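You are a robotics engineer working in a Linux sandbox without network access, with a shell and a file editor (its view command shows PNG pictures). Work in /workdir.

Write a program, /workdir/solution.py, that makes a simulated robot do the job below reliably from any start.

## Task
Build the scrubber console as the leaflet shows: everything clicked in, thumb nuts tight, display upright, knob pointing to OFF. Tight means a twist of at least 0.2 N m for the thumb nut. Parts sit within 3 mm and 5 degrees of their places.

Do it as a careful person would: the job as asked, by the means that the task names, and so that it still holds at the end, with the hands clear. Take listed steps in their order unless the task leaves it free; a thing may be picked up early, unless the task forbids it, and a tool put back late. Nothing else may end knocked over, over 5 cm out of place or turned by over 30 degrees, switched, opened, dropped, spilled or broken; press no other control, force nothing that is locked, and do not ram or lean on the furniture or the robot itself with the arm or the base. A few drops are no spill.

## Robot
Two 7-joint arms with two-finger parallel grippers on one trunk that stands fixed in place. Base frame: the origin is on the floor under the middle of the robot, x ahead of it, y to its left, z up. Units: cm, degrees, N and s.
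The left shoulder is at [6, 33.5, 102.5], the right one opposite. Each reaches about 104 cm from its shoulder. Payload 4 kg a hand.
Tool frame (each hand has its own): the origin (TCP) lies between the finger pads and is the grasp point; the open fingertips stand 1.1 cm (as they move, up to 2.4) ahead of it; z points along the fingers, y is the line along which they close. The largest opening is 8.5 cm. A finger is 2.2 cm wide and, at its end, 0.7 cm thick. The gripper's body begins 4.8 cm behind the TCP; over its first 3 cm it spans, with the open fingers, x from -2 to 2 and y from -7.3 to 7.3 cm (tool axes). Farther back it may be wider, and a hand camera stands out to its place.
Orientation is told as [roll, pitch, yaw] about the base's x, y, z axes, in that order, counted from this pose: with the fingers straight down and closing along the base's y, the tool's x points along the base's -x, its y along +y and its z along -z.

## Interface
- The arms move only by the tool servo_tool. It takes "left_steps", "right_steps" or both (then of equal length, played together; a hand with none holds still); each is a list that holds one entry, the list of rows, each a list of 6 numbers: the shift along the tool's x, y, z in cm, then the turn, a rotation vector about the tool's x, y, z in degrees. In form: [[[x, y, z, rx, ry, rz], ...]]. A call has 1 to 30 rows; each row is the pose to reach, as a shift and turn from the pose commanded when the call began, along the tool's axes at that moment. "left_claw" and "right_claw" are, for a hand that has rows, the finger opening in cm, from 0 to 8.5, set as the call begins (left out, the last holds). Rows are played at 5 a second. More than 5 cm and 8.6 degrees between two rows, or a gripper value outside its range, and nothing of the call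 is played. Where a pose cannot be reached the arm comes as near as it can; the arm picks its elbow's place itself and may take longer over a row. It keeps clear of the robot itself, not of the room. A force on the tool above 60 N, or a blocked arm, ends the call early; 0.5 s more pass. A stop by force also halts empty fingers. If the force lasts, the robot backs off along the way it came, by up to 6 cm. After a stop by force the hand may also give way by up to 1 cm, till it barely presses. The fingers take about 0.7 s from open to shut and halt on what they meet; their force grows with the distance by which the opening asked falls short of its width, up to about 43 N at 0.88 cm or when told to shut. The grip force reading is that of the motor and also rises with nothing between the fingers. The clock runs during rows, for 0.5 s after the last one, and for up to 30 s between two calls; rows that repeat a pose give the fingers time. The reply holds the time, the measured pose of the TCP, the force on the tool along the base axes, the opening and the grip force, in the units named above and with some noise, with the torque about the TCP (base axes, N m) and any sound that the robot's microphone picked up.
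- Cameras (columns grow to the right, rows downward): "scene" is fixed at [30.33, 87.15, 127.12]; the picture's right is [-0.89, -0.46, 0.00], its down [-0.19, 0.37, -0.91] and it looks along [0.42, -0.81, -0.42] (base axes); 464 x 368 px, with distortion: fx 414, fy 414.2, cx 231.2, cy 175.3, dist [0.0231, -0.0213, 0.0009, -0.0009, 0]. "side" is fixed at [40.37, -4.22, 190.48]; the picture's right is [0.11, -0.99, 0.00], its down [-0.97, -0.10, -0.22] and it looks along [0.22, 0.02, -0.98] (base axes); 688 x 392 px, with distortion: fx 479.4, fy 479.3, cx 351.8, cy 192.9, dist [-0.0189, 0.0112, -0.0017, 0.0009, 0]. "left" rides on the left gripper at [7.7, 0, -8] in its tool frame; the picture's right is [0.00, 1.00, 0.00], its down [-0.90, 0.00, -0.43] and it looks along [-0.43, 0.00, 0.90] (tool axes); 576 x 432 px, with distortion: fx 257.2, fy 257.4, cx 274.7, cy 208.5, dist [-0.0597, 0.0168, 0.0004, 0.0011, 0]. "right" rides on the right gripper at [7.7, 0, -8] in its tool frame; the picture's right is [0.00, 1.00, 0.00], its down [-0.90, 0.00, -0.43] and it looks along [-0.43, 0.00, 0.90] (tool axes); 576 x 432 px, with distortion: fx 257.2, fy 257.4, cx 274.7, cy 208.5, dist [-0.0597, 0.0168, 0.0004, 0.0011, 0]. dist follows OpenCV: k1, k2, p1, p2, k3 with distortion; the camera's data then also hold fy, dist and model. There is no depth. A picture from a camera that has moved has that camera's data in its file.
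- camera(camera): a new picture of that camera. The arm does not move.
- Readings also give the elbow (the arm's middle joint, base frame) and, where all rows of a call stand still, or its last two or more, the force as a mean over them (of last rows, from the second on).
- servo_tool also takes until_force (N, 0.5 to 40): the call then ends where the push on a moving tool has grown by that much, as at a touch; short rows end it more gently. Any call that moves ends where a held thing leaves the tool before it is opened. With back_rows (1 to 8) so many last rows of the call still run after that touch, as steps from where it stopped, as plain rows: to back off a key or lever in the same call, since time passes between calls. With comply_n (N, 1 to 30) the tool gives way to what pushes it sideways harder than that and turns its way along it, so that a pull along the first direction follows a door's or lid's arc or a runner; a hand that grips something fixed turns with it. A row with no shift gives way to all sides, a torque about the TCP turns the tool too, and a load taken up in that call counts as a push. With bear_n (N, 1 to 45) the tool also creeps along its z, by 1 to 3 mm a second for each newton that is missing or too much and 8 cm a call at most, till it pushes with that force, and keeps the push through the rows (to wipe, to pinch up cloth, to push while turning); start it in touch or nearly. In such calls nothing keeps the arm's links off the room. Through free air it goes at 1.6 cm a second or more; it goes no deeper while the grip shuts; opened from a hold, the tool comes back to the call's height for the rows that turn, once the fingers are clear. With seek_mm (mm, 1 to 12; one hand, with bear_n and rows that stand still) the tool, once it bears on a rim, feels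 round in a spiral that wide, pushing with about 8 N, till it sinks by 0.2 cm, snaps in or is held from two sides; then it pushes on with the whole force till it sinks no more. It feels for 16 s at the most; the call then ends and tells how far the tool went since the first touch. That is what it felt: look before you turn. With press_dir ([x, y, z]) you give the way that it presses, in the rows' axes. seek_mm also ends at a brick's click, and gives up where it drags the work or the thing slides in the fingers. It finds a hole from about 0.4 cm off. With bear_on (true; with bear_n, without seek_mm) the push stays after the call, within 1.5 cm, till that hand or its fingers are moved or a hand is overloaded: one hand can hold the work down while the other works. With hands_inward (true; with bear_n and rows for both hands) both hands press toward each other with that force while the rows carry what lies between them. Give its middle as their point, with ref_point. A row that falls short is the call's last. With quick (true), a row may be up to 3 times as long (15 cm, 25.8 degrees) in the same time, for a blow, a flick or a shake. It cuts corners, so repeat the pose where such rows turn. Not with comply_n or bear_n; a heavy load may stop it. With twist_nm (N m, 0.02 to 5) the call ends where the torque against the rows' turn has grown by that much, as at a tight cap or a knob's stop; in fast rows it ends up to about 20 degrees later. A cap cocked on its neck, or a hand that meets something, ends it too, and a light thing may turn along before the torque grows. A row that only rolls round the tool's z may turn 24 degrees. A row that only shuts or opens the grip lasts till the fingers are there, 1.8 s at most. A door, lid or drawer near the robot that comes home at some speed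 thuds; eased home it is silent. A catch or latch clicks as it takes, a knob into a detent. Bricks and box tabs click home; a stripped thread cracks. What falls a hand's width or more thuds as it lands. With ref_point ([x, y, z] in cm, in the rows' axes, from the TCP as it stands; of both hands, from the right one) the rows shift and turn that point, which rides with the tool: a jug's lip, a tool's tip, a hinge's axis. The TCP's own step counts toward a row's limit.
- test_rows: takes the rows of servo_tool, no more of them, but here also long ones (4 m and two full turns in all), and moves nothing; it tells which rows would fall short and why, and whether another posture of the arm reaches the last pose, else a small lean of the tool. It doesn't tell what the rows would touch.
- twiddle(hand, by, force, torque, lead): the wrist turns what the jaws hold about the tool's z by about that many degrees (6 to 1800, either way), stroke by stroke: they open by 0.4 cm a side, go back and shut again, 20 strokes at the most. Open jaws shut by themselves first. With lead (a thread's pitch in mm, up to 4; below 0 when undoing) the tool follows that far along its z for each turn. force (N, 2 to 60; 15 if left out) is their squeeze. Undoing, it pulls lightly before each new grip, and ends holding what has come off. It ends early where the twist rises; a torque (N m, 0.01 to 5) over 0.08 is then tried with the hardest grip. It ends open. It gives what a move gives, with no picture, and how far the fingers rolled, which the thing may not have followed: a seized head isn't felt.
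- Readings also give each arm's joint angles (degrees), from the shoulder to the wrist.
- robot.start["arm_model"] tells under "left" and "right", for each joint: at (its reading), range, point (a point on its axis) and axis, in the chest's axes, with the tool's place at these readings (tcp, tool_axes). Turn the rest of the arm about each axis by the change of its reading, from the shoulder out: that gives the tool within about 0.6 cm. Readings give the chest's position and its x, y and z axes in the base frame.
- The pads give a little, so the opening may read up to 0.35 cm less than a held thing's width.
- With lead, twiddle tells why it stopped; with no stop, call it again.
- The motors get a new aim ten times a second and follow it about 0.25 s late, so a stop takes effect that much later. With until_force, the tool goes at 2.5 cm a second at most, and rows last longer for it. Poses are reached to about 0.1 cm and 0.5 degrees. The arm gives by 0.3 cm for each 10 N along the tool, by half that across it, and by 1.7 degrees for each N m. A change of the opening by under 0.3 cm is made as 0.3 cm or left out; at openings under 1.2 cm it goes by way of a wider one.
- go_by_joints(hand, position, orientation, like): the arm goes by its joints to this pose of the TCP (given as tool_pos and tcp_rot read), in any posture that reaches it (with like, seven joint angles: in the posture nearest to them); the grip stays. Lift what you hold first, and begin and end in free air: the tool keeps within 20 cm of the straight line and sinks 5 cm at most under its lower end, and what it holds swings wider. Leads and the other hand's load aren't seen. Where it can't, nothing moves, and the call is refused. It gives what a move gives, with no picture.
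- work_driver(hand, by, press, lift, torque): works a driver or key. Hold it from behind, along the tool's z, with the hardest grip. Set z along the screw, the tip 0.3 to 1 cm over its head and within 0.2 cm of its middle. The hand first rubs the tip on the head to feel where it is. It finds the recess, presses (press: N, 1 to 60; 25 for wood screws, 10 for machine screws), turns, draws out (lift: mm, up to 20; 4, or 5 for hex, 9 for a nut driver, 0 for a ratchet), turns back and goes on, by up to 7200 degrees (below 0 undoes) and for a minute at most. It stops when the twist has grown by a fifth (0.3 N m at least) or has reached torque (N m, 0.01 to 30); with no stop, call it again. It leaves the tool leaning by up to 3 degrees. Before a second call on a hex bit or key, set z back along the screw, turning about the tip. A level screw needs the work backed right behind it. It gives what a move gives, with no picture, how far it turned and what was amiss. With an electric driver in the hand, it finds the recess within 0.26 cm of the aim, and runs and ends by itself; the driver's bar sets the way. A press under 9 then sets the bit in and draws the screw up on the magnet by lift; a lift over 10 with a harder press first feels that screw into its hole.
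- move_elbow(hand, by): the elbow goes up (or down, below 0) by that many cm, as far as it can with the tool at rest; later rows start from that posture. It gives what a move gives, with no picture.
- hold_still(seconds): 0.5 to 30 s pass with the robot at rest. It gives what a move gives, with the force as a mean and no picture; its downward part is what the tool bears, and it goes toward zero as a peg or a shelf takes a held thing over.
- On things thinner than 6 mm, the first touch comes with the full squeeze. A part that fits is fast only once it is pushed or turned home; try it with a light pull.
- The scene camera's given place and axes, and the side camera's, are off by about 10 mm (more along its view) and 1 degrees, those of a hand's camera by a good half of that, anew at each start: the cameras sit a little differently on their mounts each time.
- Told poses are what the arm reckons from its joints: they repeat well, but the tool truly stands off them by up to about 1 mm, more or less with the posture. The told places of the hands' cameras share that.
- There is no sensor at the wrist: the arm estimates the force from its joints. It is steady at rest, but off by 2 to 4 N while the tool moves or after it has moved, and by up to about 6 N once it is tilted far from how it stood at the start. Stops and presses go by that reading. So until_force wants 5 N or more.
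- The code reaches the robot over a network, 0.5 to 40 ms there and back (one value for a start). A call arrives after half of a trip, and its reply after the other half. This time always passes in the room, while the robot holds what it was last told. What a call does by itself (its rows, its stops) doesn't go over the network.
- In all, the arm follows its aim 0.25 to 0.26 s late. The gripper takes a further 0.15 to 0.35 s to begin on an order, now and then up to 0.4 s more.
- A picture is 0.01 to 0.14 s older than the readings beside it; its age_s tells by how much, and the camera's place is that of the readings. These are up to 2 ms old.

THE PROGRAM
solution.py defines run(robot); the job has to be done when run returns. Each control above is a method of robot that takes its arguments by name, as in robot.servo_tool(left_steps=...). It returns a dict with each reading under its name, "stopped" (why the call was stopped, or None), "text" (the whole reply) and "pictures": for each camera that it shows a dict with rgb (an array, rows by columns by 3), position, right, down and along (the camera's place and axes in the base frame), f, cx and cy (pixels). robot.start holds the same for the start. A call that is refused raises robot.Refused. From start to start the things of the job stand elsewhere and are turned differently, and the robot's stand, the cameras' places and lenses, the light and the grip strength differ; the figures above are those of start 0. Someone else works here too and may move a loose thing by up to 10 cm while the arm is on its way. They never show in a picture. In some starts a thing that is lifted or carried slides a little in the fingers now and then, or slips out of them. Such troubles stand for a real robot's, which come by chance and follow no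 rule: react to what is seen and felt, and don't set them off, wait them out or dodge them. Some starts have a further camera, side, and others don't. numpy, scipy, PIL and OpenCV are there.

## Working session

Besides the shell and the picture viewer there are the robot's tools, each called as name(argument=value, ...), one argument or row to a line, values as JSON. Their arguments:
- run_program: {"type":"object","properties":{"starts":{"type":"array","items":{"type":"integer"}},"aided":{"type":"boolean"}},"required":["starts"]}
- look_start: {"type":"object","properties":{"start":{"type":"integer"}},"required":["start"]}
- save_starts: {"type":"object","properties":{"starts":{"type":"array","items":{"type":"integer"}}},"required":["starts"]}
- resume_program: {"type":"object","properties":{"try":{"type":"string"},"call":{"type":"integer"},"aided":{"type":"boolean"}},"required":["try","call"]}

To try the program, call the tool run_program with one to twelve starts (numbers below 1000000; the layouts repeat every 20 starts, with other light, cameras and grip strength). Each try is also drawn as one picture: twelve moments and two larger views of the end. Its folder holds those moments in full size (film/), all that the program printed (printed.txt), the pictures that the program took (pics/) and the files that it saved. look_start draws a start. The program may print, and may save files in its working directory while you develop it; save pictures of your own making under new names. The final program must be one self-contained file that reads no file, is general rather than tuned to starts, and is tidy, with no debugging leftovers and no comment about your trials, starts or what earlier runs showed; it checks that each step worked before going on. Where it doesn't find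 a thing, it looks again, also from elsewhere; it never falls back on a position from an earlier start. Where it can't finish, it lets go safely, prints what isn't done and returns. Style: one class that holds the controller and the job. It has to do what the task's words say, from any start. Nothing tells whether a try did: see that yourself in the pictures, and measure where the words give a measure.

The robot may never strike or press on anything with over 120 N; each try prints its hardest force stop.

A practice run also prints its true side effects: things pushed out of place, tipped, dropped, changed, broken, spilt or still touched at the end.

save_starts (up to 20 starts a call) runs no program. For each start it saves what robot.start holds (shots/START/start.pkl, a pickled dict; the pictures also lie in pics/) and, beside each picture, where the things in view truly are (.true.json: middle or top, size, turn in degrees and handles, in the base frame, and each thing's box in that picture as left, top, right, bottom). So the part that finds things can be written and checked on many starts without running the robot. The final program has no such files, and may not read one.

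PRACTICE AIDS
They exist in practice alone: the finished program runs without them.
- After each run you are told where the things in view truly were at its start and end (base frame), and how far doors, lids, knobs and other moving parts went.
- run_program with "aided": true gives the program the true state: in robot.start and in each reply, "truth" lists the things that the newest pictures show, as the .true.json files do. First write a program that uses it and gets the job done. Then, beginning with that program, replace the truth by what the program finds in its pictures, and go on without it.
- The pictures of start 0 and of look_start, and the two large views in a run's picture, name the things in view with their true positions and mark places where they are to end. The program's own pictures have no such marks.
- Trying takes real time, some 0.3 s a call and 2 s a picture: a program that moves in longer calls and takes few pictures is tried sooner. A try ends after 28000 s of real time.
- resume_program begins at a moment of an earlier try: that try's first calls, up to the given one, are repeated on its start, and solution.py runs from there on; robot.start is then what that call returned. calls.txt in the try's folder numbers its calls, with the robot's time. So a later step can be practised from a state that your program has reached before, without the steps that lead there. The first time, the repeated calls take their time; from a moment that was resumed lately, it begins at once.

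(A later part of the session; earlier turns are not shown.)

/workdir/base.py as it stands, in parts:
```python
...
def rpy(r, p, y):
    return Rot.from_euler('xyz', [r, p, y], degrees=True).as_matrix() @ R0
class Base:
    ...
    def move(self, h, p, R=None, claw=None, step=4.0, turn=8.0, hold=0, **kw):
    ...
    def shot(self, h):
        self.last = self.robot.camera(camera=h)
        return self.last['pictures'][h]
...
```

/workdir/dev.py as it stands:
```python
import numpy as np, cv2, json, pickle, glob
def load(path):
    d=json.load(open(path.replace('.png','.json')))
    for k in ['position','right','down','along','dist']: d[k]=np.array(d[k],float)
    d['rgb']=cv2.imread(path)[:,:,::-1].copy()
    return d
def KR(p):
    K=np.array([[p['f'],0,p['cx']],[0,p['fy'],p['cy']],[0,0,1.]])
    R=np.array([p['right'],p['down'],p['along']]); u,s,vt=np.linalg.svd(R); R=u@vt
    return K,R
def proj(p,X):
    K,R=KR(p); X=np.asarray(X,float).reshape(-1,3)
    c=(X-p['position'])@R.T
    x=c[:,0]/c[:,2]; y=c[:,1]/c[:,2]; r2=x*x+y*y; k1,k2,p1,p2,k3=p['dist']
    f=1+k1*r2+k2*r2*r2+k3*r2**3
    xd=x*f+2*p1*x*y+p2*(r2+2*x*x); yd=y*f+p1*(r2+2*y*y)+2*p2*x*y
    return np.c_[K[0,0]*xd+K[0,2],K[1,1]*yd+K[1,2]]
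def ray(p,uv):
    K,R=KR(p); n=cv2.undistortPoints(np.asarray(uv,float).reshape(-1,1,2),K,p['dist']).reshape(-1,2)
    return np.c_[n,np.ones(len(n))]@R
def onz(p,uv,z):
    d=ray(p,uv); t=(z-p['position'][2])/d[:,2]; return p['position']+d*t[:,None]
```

run_program(
  starts=[0],
)

```text
start 0: the program ran to its end; ended at 67 s after 53 calls; force stops 0; side effects: none; picture: runs/005_start0/film.png
truly, at the start (base frame, cm): relay board middle [84.4, -31.6, 75.2], turned -108.0 degrees; console fascia middle [77.4, 34.1, 75.0], turned -108.0 degrees; plug-in relay middle [58.2, 11.8, 75.3], turned -110.0 degrees; plug-in relay middle [62.4, 19.4, 75.3], turned -74.0 degrees; cartridge fuse middle [61.6, 34.6, 75.2], turned -82.0 degrees; cartridge fuse middle [56.6, 32.0, 75.2], turned -100.0 degrees; cartridge fuse middle [56.9, 23.7, 75.2], turned -105.0 degrees; thumb nut middle [67.5, -18.5, 74.7], turned -119.0 degrees; thumb nut middle [54.8, -24.8, 74.7], turned -101.0 degrees; push button middle [60.7, -29.9, 75.2], turned -128.0 degrees; push button middle [61.4, -23.1, 75.2], turned -99.0 degrees; push button middle [71.8, -38.3, 75.2], turned -51.0 degrees; signal lens middle [62.5, -16.1, 75.3], turned -98.0 degrees; signal lens middle [53.9, -7.2, 75.3], turned -64.0 degrees; stop button middle [70.8, -29.5, 76.0], turned -82.0 degrees; hour display middle [57.0, 1.8, 75.0], turned -76.0 degrees
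truly, at the end (base frame, cm): relay board middle [84.4, -31.6, 75.2], turned -108.0 degrees; console fascia middle [77.4, 34.1, 75.0], turned -108.0 degrees; plug-in relay middle [58.2, 11.8, 75.3], turned -110.0 degrees; plug-in relay middle [62.4, 19.4, 75.3], turned -74.0 degrees; cartridge fuse middle [61.6, 34.6, 75.2], turned -82.0 degrees; cartridge fuse middle [56.6, 32.0, 75.2], turned -100.0 degrees; cartridge fuse middle [56.9, 23.7, 75.2], turned -105.0 degrees; thumb nut middle [67.5, -18.5, 74.7], turned -119.0 degrees; thumb nut middle [54.8, -24.8, 74.7], turned -101.0 degrees; push button middle [60.7, -29.9, 75.2], turned -128.0 degrees; push button middle [61.4, -23.1, 75.2], turned -99.0 degrees; push button middle [71.8, -38.3, 75.2], turned -51.0 degrees; signal lens middle [62.5, -16.1, 75.3], turned -98.0 degrees; signal lens middle [53.9, -7.2, 75.3], turned -64.0 degrees; stop button middle [70.8, -29.5, 76.0], turned -82.0 degrees; hour display middle [57.0, 1.8, 75.0], turned -76.0 degrees
clock: 16.4
left_tool_pos: [49.96, 32.99, 100.01]
left_tcp_rot: [0.3, 0.0, 179.8]
left_ft_force: [-0.2, -0.2, -1.0]
left_moment: [0.1, -0.01, -0.03]
left_width: 8.51
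left_finger_force: 0.0
left_joint angles: [6.4, 20.1, 9.5, 90.6, -3.8, 69.6, 4.0]
left_elbow: [20.51, 31.9, 141.97]
right_tool_pos: [50.01, -32.93, 99.98]
right_tcp_rot: [0.2, -0.2, -179.9]
right_ft_force: [-1.4, -2.4, -0.6]
right_moment: [0.33, -0.08, -0.03]
right_width: 8.51
right_finger_force: 0.0
right_joint angles: [-17.5, 22.6, -25.2, 89.4, 10.1, 70.5, -9.3]
right_elbow: [21.0, -38.4, 141.41]
right joints allow a turn about the tool's z of: [180.0, -230.0]
chest position: [-0.02, -0.01, 102.47]
chest axes: [[1.0, 0.0, 0.0], [0.0, 1.0, 0.0], [0.0, 0.0, 1.0]]
short right [ 73.50651349 -34.          83.45460539] [ 72.68 -33.97  83.19]
taken
```

View /workdir/v/a.png

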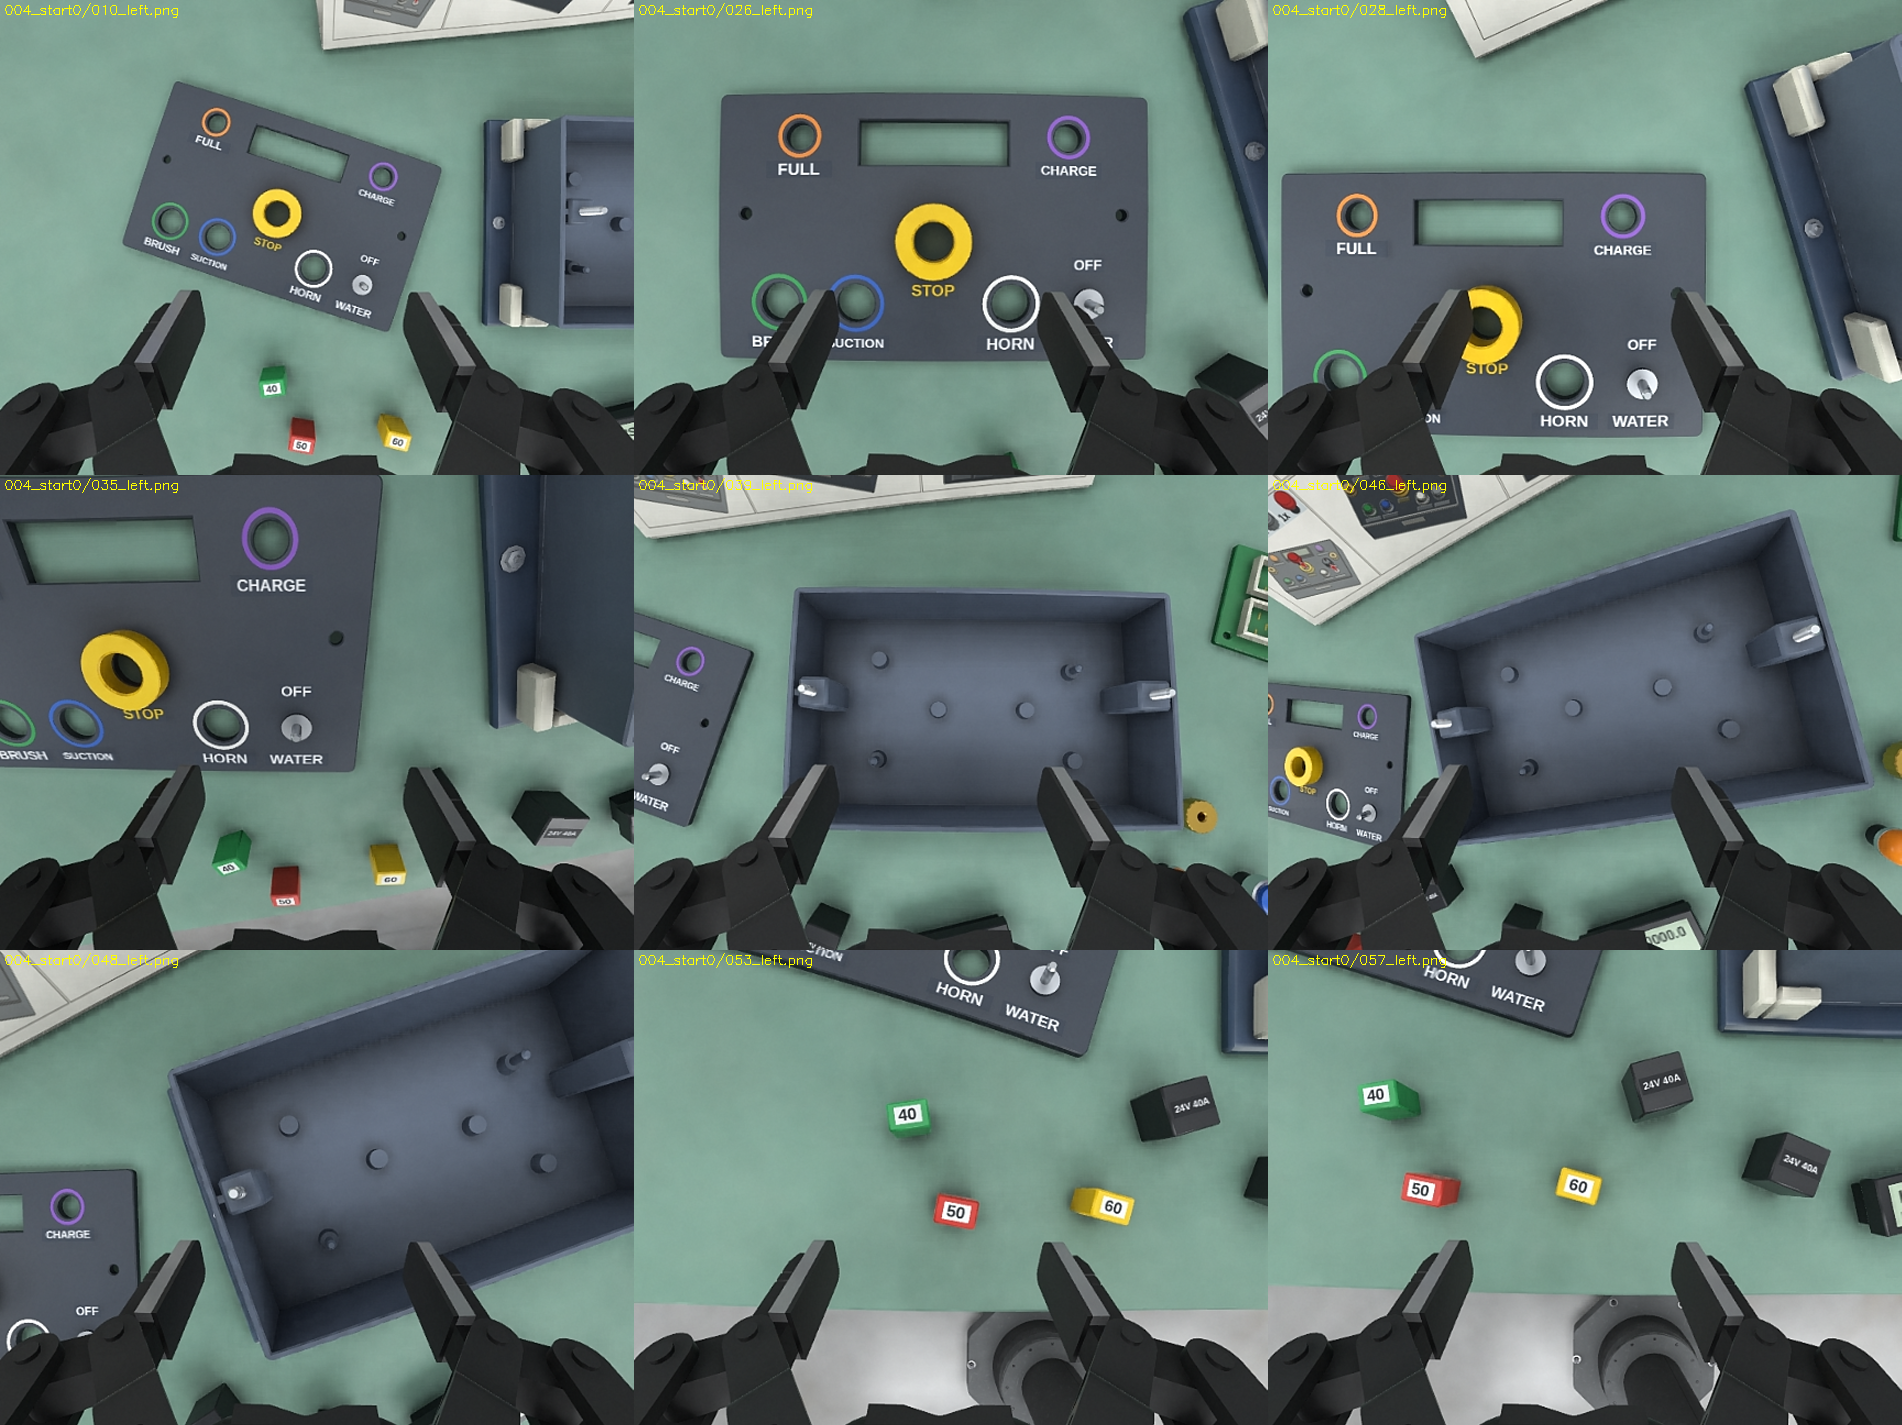

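```bash
cd /workdir; cat > calib.py <<'EOF'
from dev import *
from scipy.optimize import least_squares
from scipy.spatial.transform import Rotation as Rot
import itertools,sys
def gmask():
    m=np.full((432,576),255,np.uint8)
    cv2.fillPoly(m,[np.array([[0,335],[90,315],[150,250],[200,250],[200,310],[165,400],[395,400],[355,310],[355,250],[405,250],[470,315],[576,335],[576,432],[0,432]])],0)
    return m
def apply(p,x):
    q=dict(p); K,R=KR(p); q['position']=p['position']+R.T@x[3:6]
    R=Rot.from_rotvec(x[:3]).as_matrix().T@R; q['right'],q['down'],q['along']=R; return q
def feats(p):
    g=cv2.cvtColor(p['rgb'],cv2.COLOR_RGB2GRAY)
    k,d=cv2.SIFT_create(contrastThreshold=0.03,enable_precise_upscale=True).detectAndCompute(g,gmask())
    K,R=KR(p); n=cv2.undistortPoints(np.array([a.pt for a in k]).reshape(-1,1,2),K,p['dist']).reshape(-1,2)
    return np.c_[n,np.ones(len(n))],d
def pairs(P):
    F=[feats(p) for p in P]; out=[]
    for i,j in itertools.combinations(range(len(P)),2):
        m=[a for a,b in cv2.BFMatcher().knnMatch(F[i][1],F[j][1],k=2) if a.distance<0.7*b.distance]
        if len(m)>=8: out+=[(i,j,*F[i][0][a.queryIdx],*F[j][0][a.trainIdx]) for a in m]
    return np.array(out)
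def resid(P,M,x,per=None):
    Q=[apply(p,x) for p in P]
    if per is not None: Q=[apply(q,y) for q,y in zip(Q,per)]
    C=np.array([q['position'] for q in Q]); R=np.array([[q['right'],q['down'],q['along']] for q in Q])
    i=M[:,0].astype(int); j=M[:,1].astype(int)
    a=np.einsum('ni,nij->nj',M[:,2:5],R[i]); b=np.einsum('ni,nij->nj',M[:,5:8],R[j]); t=C[j]-C[i]
    n=np.cross(a,b); e=(n*t).sum(1)
    s=e/np.sqrt((np.cross(b,t)**2).sum(1)+(np.cross(a,t)**2).sum(1))*257
    la=(np.cross(t,b)*n).sum(1)/(n*n).sum(1)
    return s,C[i]+a*la[:,None]
def solve(P):
    M=pairs(P); x=np.zeros(6)
    for th in (12,3,1.2):
        s,X=resid(P,M,x); ok=(abs(s)<th)&(X[:,2]>70)&(X[:,2]<100)
        r=least_squares(lambda x:resid(P,M[ok],x)[0],x,loss='cauchy',f_scale=th/4,x_scale=[.01]*3+[.3]*3); x=r.x
    s=resid(P,M[ok],x)[0]
    cov=np.linalg.inv(r.jac.T@r.jac)*np.mean(s**2)
    print(len(M),ok.sum(),'rms %.2f'%np.sqrt(np.mean(s**2)),np.degrees(x[:3]).round(2),x[3:].round(3),'sd',np.degrees(np.sqrt(np.diag(cov))[:3]).round(3),np.sqrt(np.diag(cov))[3:].round(3))
    return x,M[ok]
if __name__=='__main__':
    cal={}
    for h,run in (('left','004'),('right','005')):
        fs=sorted(glob.glob(f'runs/{run}_start0/pics/*_{h}.png'))[1:]
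        P=[load(f) for f in fs]
        solve(P[:7]); solve(P[7:]); x,M=solve(P); cal[h]=x
    pickle.dump(cal,open('cal0.pkl','wb'))
EOF
time python3 calib.py;  P=runs/005_start0/pics; ls $P | grep right.png | tr '\n' ' '
```

```text
1395 946 rms 0.41 [ 0.16 -0.02 -0.39] [-0.083 -0.257 -6.294] sd [0.065 0.067 0.116] [0.041 0.043 1.959]
2654 1396 rms 0.33 [ 0.25  0.06 -0.61] [-0.125 -0.159 -0.244] sd [0.024 0.019 0.007] [0.015 0.011 0.007]
6938 3639 rms 0.36 [ 0.17  0.12 -0.61] [-0.127 -0.184 -0.245] sd [0.014 0.013 0.005] [0.007 0.007 0.006]
1138 508 rms 0.41 [-0.75  0.43  0.87] [ 1.081  0.675 -7.617] sd [0.074 0.133 0.229] [0.121 0.083 3.953]
1737 160 rms 0.50 [-0.7   0.35  0.28] [0.924 0.562 0.064] sd [0.16  0.106 0.044] [0.065 0.066 0.025]
5516 1161 rms 0.46 [-0.79  0.44  0.25] [0.844 0.506 0.044] sd [0.036 0.034 0.021] [0.019 0.015 0.017]
000_right.png 011_right.png 013_right.png 015_right.png 018_right.png 020_right.png 022_right.png 025_right.png 027_right.png 029_right.png 031_right.png 034_right.png 037_right.png 039_right.png 042_right.png 044_right.png 047_right.png 049_right.png 051_right.png 054_right.png 056_right.png 059_right.png 061_right.png 064_right.png 
real	0m19.456s
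user	0m22.242s
sys	0m2.762s
```

```bash
cd /workdir; cat > meas.py <<'EOF'
from dev import *
from calib import apply
cal=pickle.load(open('cal0.pkl','rb'))
def V(n,h=None):
    run='004' if h=='l' else '005'; hh='left' if h=='l' else 'right'
    return apply(load(f'runs/{run}_start0/pics/{n:03d}_{hh}.png'),cal[hh])
def W(o,P):
    c,s=np.cos(np.radians(o[2])),np.sin(np.radians(o[2])); P=np.asarray(P,float).reshape(-1,3)
    return np.c_[o[0]+c*P[:,0]-s*P[:,1],o[1]+s*P[:,0]+c*P[:,1],74+P[:,2]]
def ortho(p,o,box,z,S):
    xs=np.arange(box[0],box[1],1/S); ys=np.arange(box[3],box[2],-1/S); X,Y=np.meshgrid(xs,ys)
    uv=proj(p,W(o,np.c_[X.ravel(),Y.ravel(),np.full(X.size,z)])).reshape(*X.shape,2).astype(np.float32)
    return cv2.remap(p['rgb'],uv[...,0],uv[...,1],cv2.INTER_CUBIC)
def grid(im,box,S,step=1,gain=1):
    im=np.clip(im[:,:,::-1]*float(gain),0,255).astype(np.uint8).copy()
    for x in np.arange(np.ceil(box[0]),box[1],step):
        for y in np.arange(np.ceil(box[2]),box[3],step):
            c=(int(round((x-box[0])*S)),int(round((box[3]-y)*S))); cv2.circle(im,c,1,(255,0,255),-1)
        cv2.putText(im,'%g'%x,(int((x-box[0])*S)-4,10),0,0.35,(0,255,255),1)
    for y in np.arange(np.ceil(box[2]),box[3],step): cv2.putText(im,'%g'%y,(1,int((box[3]-y)*S)+4),0,0.35,(0,255,255),1)
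    return im
def sweep(Ps,o,box,zs):
    sc=[]
    for z in zs:
        I=[ortho(p,o,box,z,15).astype(float).mean(2) for p in Ps]; I=[(i-i.mean())/i.std() for i in I]
        sc.append(np.mean(np.mean(I,0)**2))
    return round(zs[int(np.argmax(sc))],3),round(max(sc),2)
EOF
python3 - <<'EOF'
from meas import *
F=(77.4,34.1,-108); B=(84.4,-31.6,-108)
Ps=[V(n,'l') for n in (26,28,31,33,35)]
print('fascia txt',sweep(Ps[:2]+Ps[4:],F,(6,10,3,6.5),np.arange(0,1,.02)),sweep([Ps[0],Ps[1],Ps[3]],F,(-10,-6,3,6.5),np.arange(0,1,.02)))
box=(-14,14,-9,9)
a=grid(ortho(V(26,'l'),F,box,0.4,50),box,50)
box=(-10,10,-6,6)
b=grid(ortho(V(27,'r'),B,box,0.2,70),box,70)
cv2.imwrite('v/a.png',np.vstack([a[:,:1400],b[:,:1400]]))
Ps=[V(n,'r') for n in (27,29,31,34)]
print('board',sweep(Ps,B,(-2.5,2.5,-4.3,-2.9),np.arange(0,1,.02)))
print('sink',sweep(Ps,B,(-1.3,1.3,-2,2),np.arange(1.5,3,.02)))
EOF
```

```text
fascia txt (np.float64(0.6), np.float64(0.94)) (np.float64(0.64), np.float64(0.96))
board (np.float64(0.64), np.float64(0.56))
sink (np.float64(2.58), np.float64(0.98))
```

View /workdir/v/a.png

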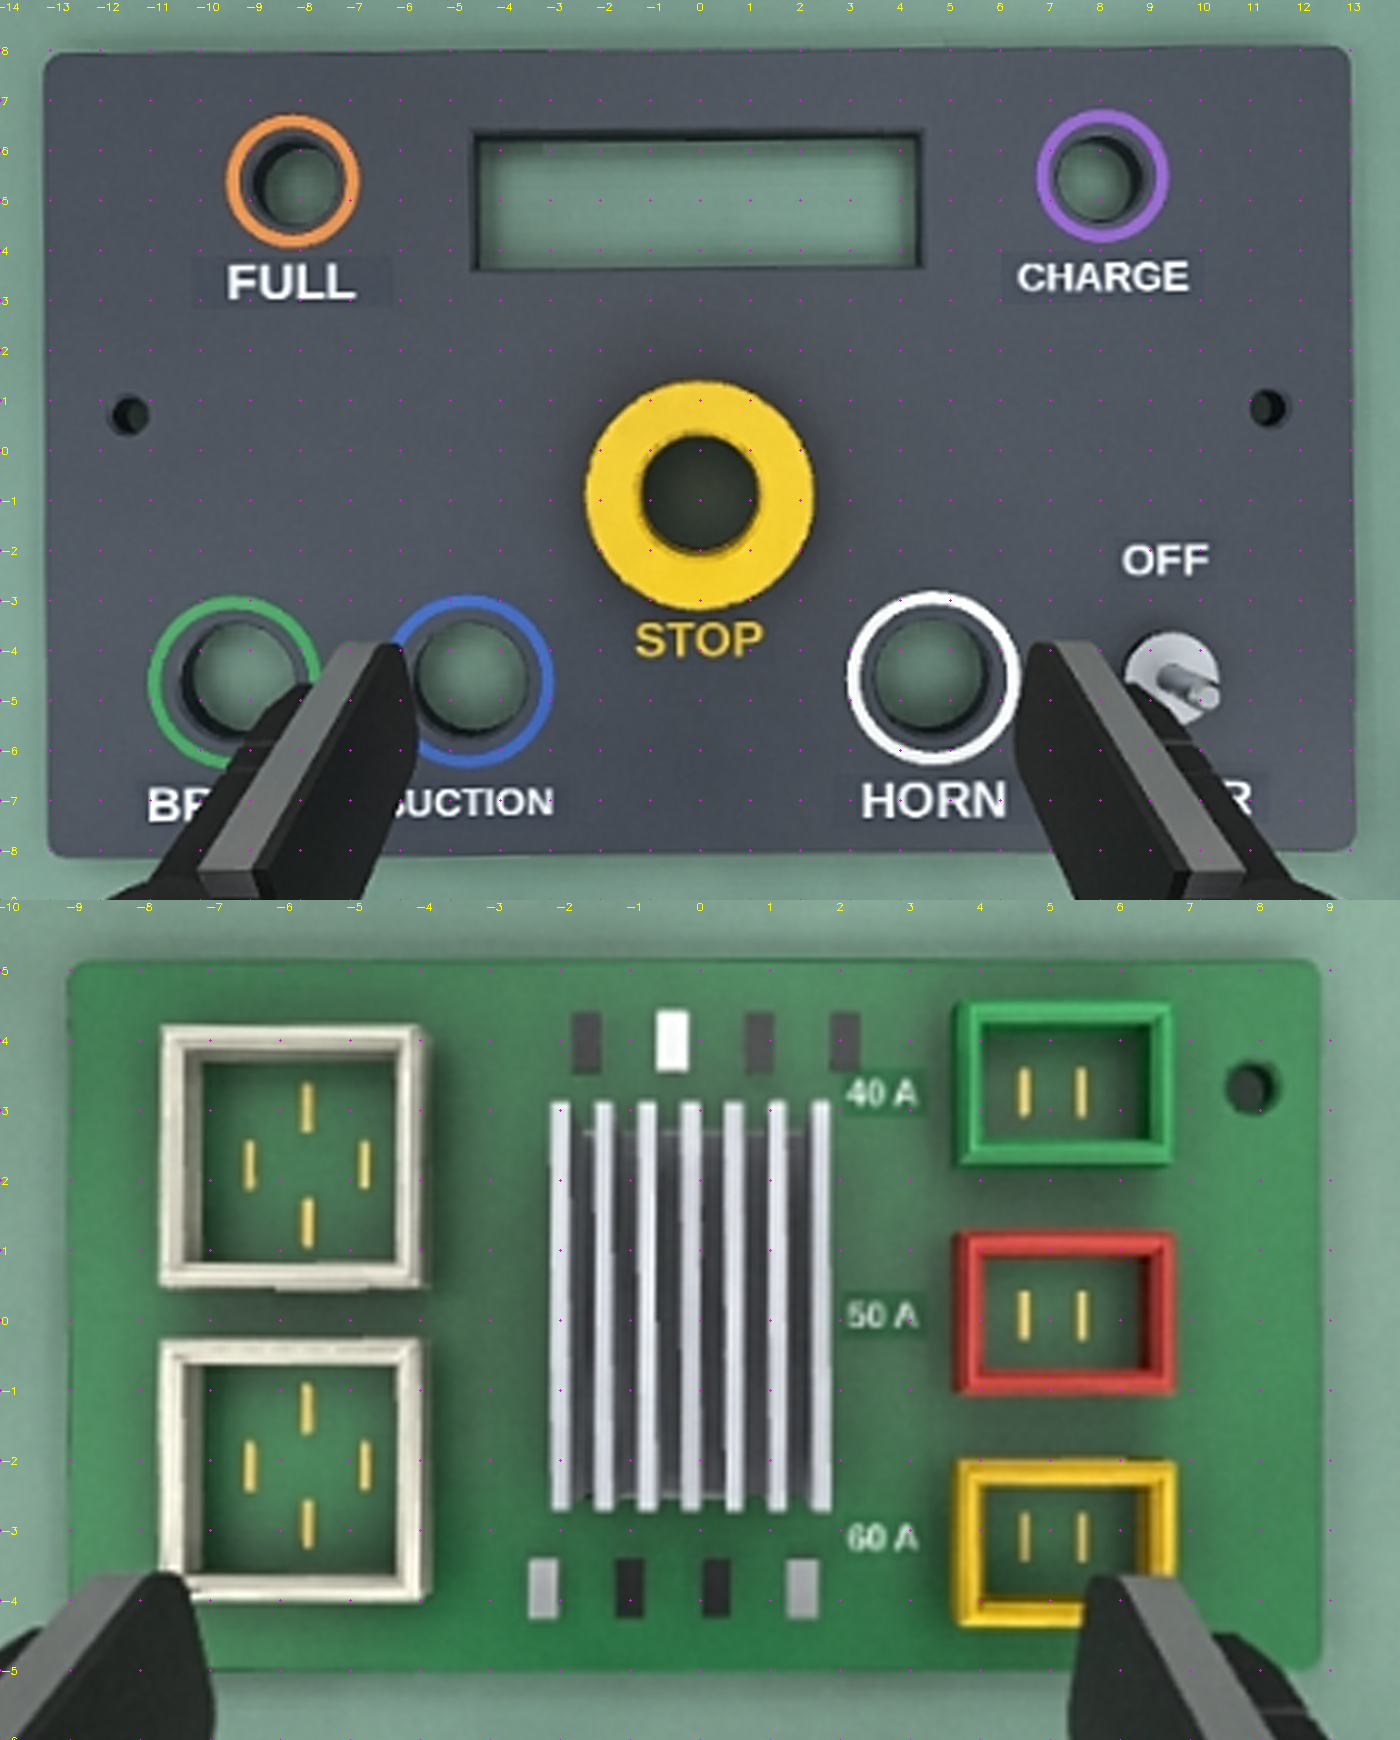

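```bash
cd /workdir; python3 - <<'EOF'
from meas import *
F=(77.4,34.1,-108); B=(84.4,-31.6,-108); H=(76,0,-90)
Ps=[V(n,'r') for n in (27,29,31,34)]
print('board',sweep(Ps[:3],B,(-6.6,-4.7,1,3.4),np.arange(0,1,.02)),sweep(Ps[:3],B,(-2.5,2.5,3.4,4.5),np.arange(0,1,.02)))
print('socket',sweep(Ps[:3],B,(-7,-4.5,3.7,4.3),np.arange(0.5,2,.02)),sweep(Ps[:3],B,(4,6,0.9,1.4),np.arange(0.5,2,.02)))
Ps=[V(n,'l') for n in (39,41,43,46)]
print('rim',sweep(Ps,H,(11,14,6,9),np.arange(4,8,.02)),sweep(Ps,H,(-14,-11,6,9),np.arange(4,8,.02)))
print('boss',sweep(Ps,H,(-4,-2,-1,1),np.arange(0,3,.02)),sweep(Ps,H,(2,4,-1,1),np.arange(0,3,.02)))
box=(-14,14,-9,9)
a=grid(ortho(V(39,'l'),H,box,2.0,50),box,50,gain=1.7)
b=grid(ortho(V(39,'l'),H,box,6.0,50),box,50,gain=1.7)
cv2.imwrite('v/a.png',np.vstack([a[:,:1400],b[:,:1400]]))
# crops of parts
def crop(p,c,r,sc=5):
    u,v=proj(p,c)[0].astype(int); im=cv2.copyMakeBorder(p['rgb'],99,99,99,99,0)[v+99-r:v+99+r,u+99-r:u+99+r,::-1]
    return cv2.resize(im,(330,330),interpolation=cv2.INTER_CUBIC)
cs=[crop(V(44,'r'),[67.5,-18.5,74.7],33),crop(V(44,'r'),[62.5,-16.1,75.3],36),crop(V(44,'r'),[61.4,-23.1,75.2],36),crop(V(54,'r'),[70.8,-29.5,76],50),crop(V(54,'r'),[71.8,-38.3,75.2],36),crop(V(59,'r'),[57.7,-48.5,75],36),
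crop(V(56,'r'),[57.7,-48.5,75],36),crop(V(64,'r'),[53.9,-7.2,75.3],36),crop(V(49,'r'),[54.8,-24.8,74.7],33),crop(V(69,'l'),[57,1.8,75],80),crop(V(67,'l'),[57,1.8,75],90),crop(V(64,'l'),[62.4,19.4,75.3],36),
crop(V(55,'l'),[56.6,32,75.2],33),crop(V(35,'l'),W(F,[9.2,-4.6,1]),36),crop(V(28,'l'),W(F,[9.2,-4.6,1]),36),crop(V(48,'l'),W(H,[8,3,2.5]),36),crop(V(46,'l'),W(H,[11.3,1,7]),36),crop(V(34,'r'),W(B,[0,0,1.5]),70)]
cv2.imwrite('v/b.png',np.vstack([np.hstack(cs[i:i+6]) for i in (0,6,12)]))
EOF
```

```text
board (np.float64(0.58), np.float64(0.97)) (np.float64(0.7), np.float64(0.98))
socket (np.float64(1.46), np.float64(0.99)) (np.float64(1.36), np.float64(0.98))
rim (np.float64(4.96), np.float64(0.91)) (np.float64(5.9), np.float64(0.99))
boss (np.float64(1.84), np.float64(0.77)) (np.float64(1.72), np.float64(0.89))
```

View /workdir/v/a.png

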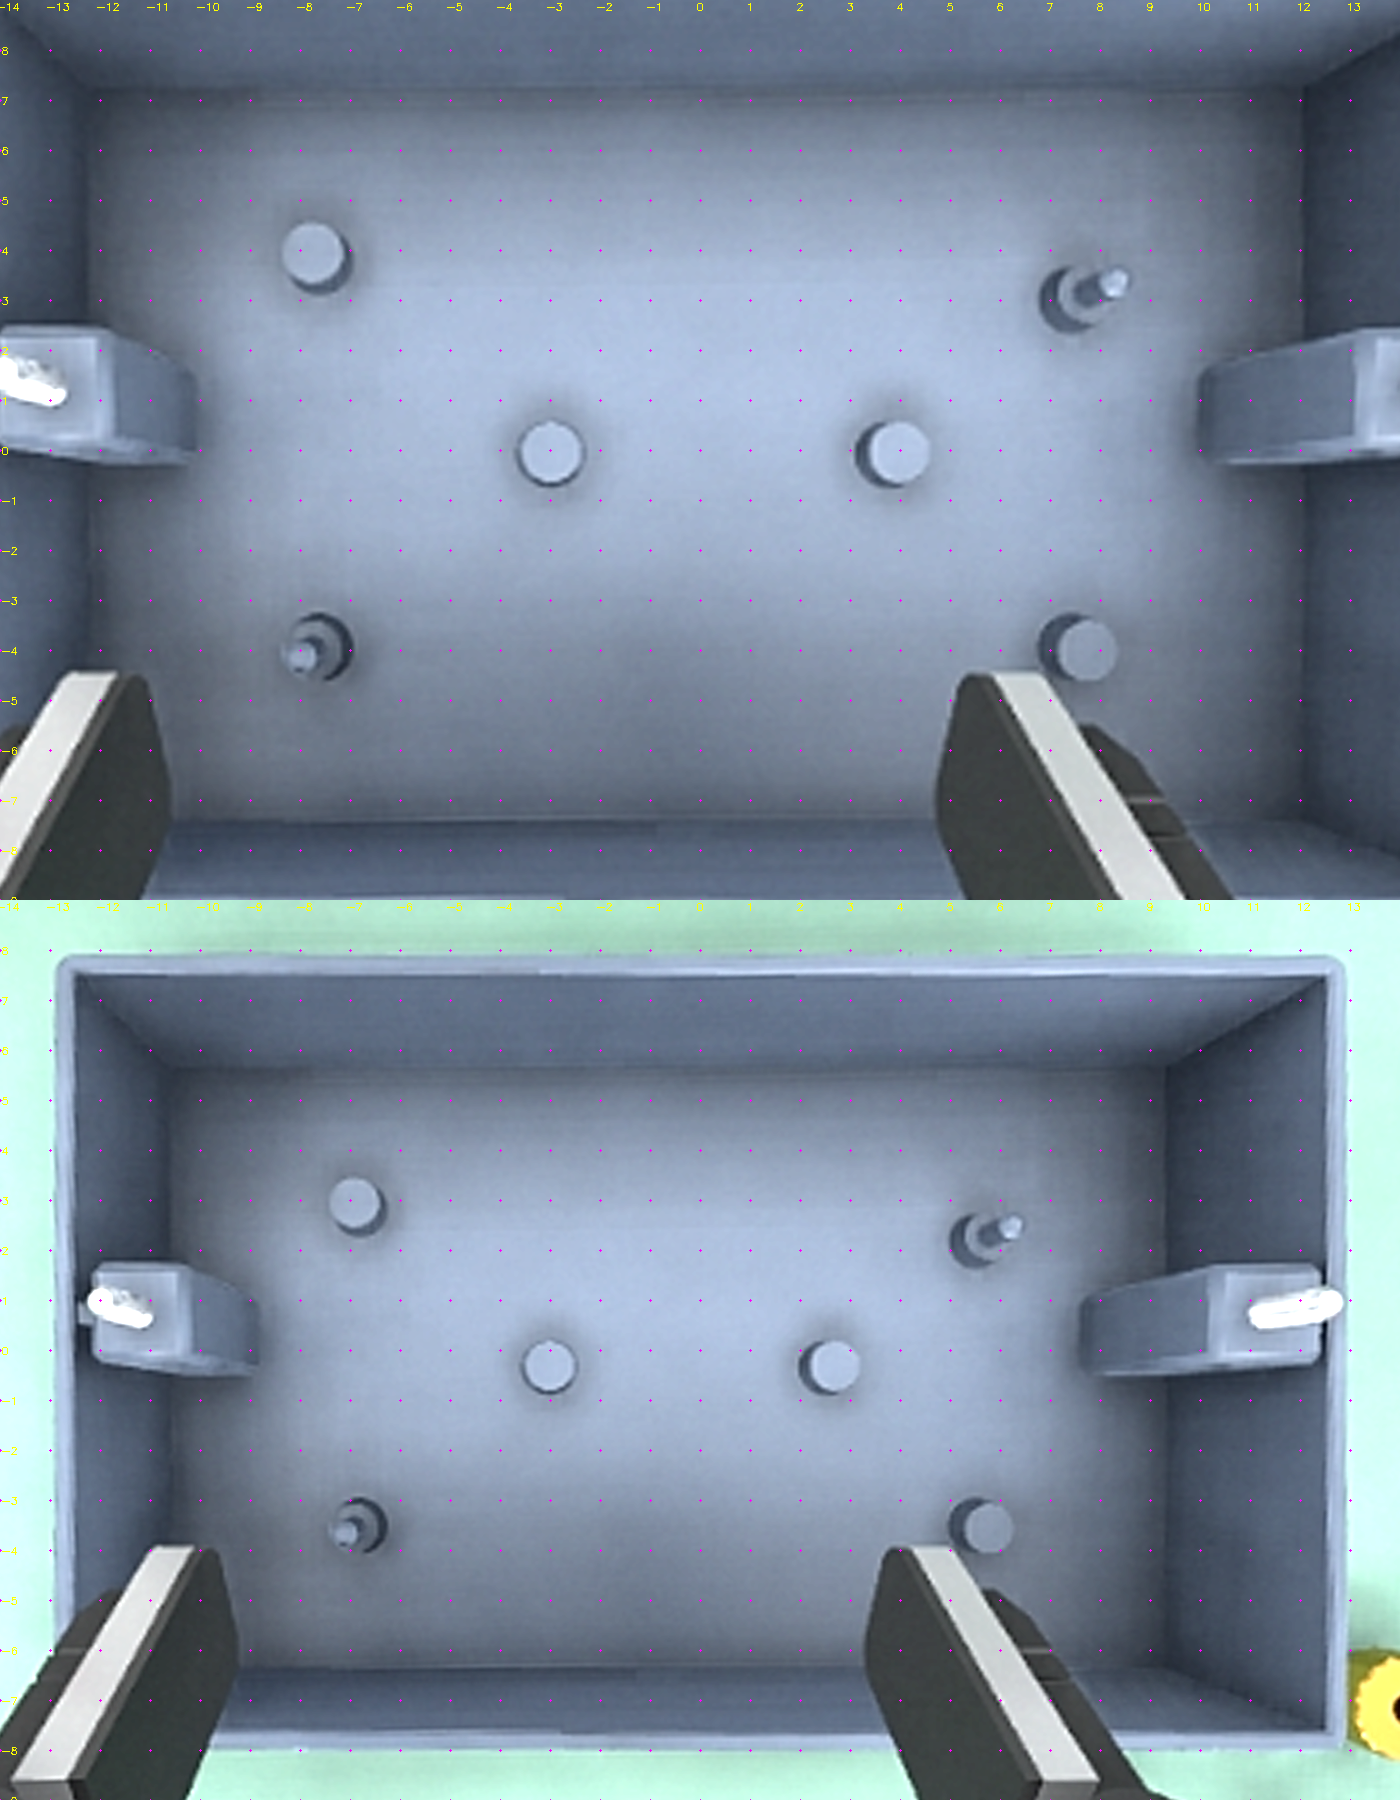

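View /workdir/v/b.png

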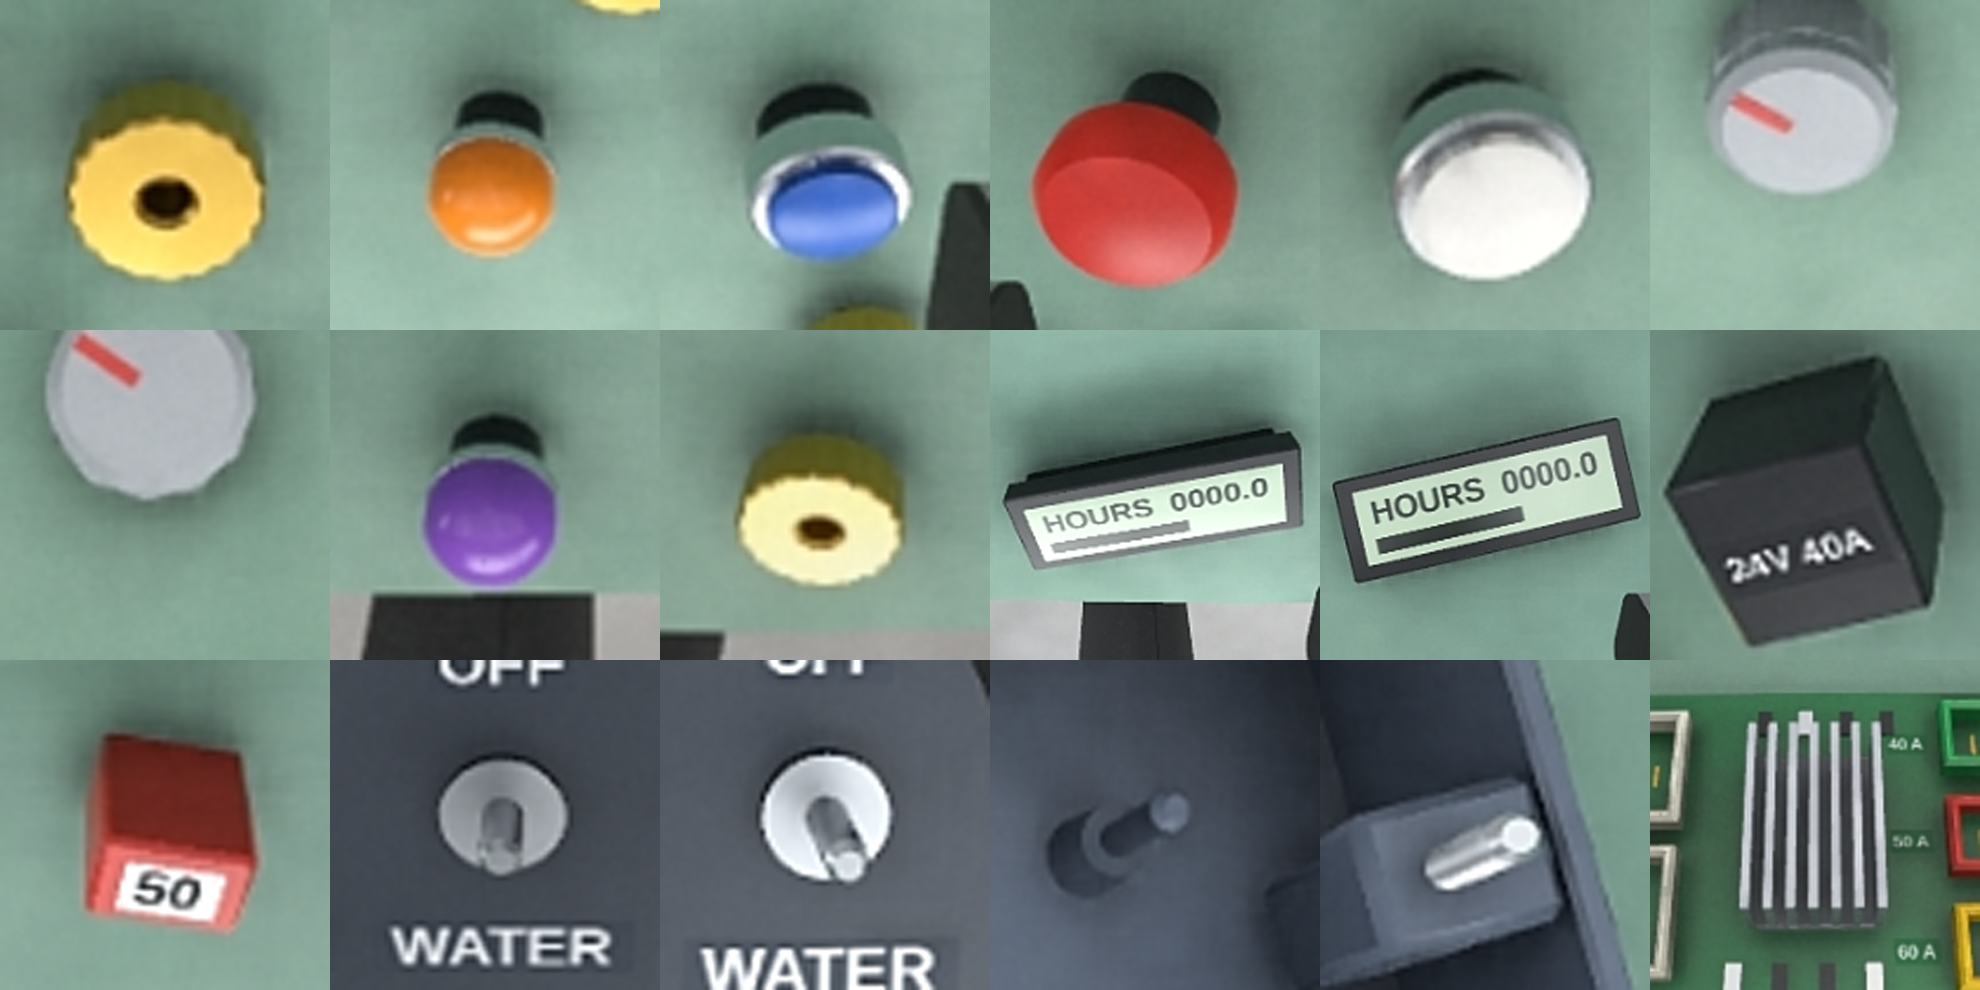

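```bash
cd /workdir; cat > ex4.py <<'EOF'
def run(robot):
    b = Base(robot)
    b.move('left', [50, 33, 100]); b.move('right', [55, -33, 100])
    def low(h, x, y, z=79.5, yaw=0, t=45):
        R = rpy(0, -t, yaw); d = np.array([np.cos(np.radians(yaw)), np.sin(np.radians(yaw)), 0])
        p = np.array([x, y, z]) - 2.0 * d
        b.move(h, p + [0, 0, 6], R); b.move(h, p, R, hold=1); b.shot(h); b.move(h, p + [0, 0, 6], R)
    low('right', 53.9, -7.2, 79, 20); low('right', 54.8, -24.8, 78.5); low('right', 60.7, -29.9); low('right', 56.5, -49, 78.5, -20)
    low('right', 69.5, -29.5, 80.5, 30)
    b.move('right', [55, -33, 100])
    low('left', 57, 1.8, 79, -40); low('left', 56.6, 32, 79)
    low('left', 70, 26.8, 80, -18); low('left', 76.8, 11.3, 84.5, -20); low('left', 72, 7.8, 84.5, -20, 25)
    b.move('left', [60, 33, 100], rpy(0, -25, 0))
EOF
cat base.py ex4.py > solution.py
```

```text
(no output)
```

run_program(
  starts=[0],
  aided=true,
)

```text
start 0: the program ran to its end; ended at 47 s after 44 calls; force stops 0; side effects: none; picture: runs/006_start0/film.png
truly, at the start (base frame, cm): relay board middle [84.4, -31.6, 75.2], turned -108.0 degrees; console fascia middle [77.4, 34.1, 75.0], turned -108.0 degrees; plug-in relay middle [58.2, 11.8, 75.3], turned -110.0 degrees; plug-in relay middle [62.4, 19.4, 75.3], turned -74.0 degrees; cartridge fuse middle [61.6, 34.6, 75.2], turned -82.0 degrees; cartridge fuse middle [56.6, 32.0, 75.2], turned -100.0 degrees; cartridge fuse middle [56.9, 23.7, 75.2], turned -105.0 degrees; thumb nut middle [67.5, -18.5, 74.7], turned -119.0 degrees; thumb nut middle [54.8, -24.8, 74.7], turned -101.0 degrees; push button middle [60.7, -29.9, 75.2], turned -128.0 degrees; push button middle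 [61.4, -23.1, 75.2], turned -99.0 degrees; push button middle [71.8, -38.3, 75.2], turned -51.0 degrees; signal lens middle [62.5, -16.1, 75.3], turned -98.0 degrees; signal lens middle [53.9, -7.2, 75.3], turned -64.0 degrees; stop button middle [70.8, -29.5, 76.0], turned -82.0 degrees; hour display middle [57.0, 1.8, 75.0], turned -76.0 degrees
truly, at the end (base frame, cm): relay board middle [84.4, -31.6, 75.2], turned -108.0 degrees; console fascia middle [77.4, 34.1, 75.0], turned -108.0 degrees; plug-in relay middle [58.2, 11.8, 75.3], turned -110.0 degrees; plug-in relay middle [62.4, 19.4, 75.3], turned -74.0 degrees; cartridge fuse middle [61.6, 34.6, 75.2], turned -82.0 degrees; cartridge fuse middle [56.6, 32.0, 75.2], turned -100.0 degrees; cartridge fuse middle [56.9, 23.7, 75.2], turned -105.0 degrees; thumb nut middle [67.5, -18.5, 74.7], turned -119.0 degrees; thumb nut middle [54.8, -24.8, 74.7], turned -101.0 degrees; push button middle [60.7, -29.9, 75.2], turned -128.0 degrees; push button middle [61.4, -23.1, 75.2], turned -99.0 degrees; push button middle [71.8, -38.3, 75.2], turned -51.0 degrees; signal lens middle [62.5, -16.1, 75.3], turned -98.0 degrees; signal lens middle [53.9, -7.2, 75.3], turned -64.0 degrees; stop button middle [70.8, -29.5, 76.0], turned -82.0 degrees; hour display middle [57.0, 1.8, 75.0], turned -76.0 degrees
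```

```bash
cd /workdir; ls runs/006_start0/pics | grep png | tr '\n' ' '
```

```text
000_left.png 000_right.png 000_scene.png 000_side.png 006_right.png 010_right.png 015_right.png 020_right.png 024_right.png 030_left.png 035_left.png 040_left.png 045_left.png 049_left.png 
```

```bash
cd /workdir; cat > prof.py <<'EOF'
from meas import *
def V6(n,h): return apply(load(f'runs/006_start0/pics/{n:03d}_{h}.png'),cal[h])
def vert(p,c,w,z0,z1,S,dirn=None):
    d=np.array(c)-p['position'][:2]; d/=np.linalg.norm(d); r=np.array([d[1],-d[0]])
    if dirn is not None: r=np.array([np.cos(np.radians(dirn)),np.sin(np.radians(dirn))])
    X,Z=np.meshgrid(np.arange(-w,w,1/S),np.arange(z1,z0,-1/S))
    uv=proj(p,np.c_[c[0]+r[0]*X.ravel(),c[1]+r[1]*X.ravel(),74+Z.ravel()]).reshape(*X.shape,2).astype(np.float32)
    return grid(cv2.remap(p['rgb'],uv[...,0],uv[...,1],cv2.INTER_CUBIC),(-w,w,z0,z1),S,0.5,1.3)[:500,:460]
if __name__=='__main__':
    F=(77.4,34.1,-108.)
    a=onz(V(56,'r'),[[0,0]],76)
    cs=[vert(V6(6,'right'),(53.9,-7.2),2.3,-.5,4.5,100),vert(V6(10,'right'),(54.8,-24.8),2.3,-.5,4.5,100),vert(V6(15,'right'),(60.7,-29.9),2.3,-.5,4.5,100),vert(V6(20,'right'),(56.45,-48.3),2.3,-.5,4.5,100),
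    vert(V6(24,'right'),(70.8,-29.5),2.3,-.5,4.5,100),vert(V6(30,'left'),W((57,1.8,-76),[-3.5,-1.7,0])[0,:2],2.3,-.5,4.5,100,-76),vert(V6(35,'left'),(56.6,32),2.3,-.5,4.5,100),vert(V6(40,'left'),W(F,[9.3,-4.55,0])[0,:2],2.3,-.5,4.5,100),
    vert(V6(45,'left'),(76.8,11.3),2.3,4.5,9.5,100),vert(V6(45,'left'),(79.2,-7.8),2.3,0,5,100),vert(V6(40,'left'),W(F,[0,-.8,0])[0,:2],2.3,-.5,4.5,100),vert(V6(30,'left'),(58.2,11.8),2.3,-.5,4.5,100)]
    cv2.imwrite('v/b.png',np.vstack([np.hstack(cs[i:i+4]) for i in (0,4,8)]))
EOF
python3 prof.py
```

```text
(no output)
```

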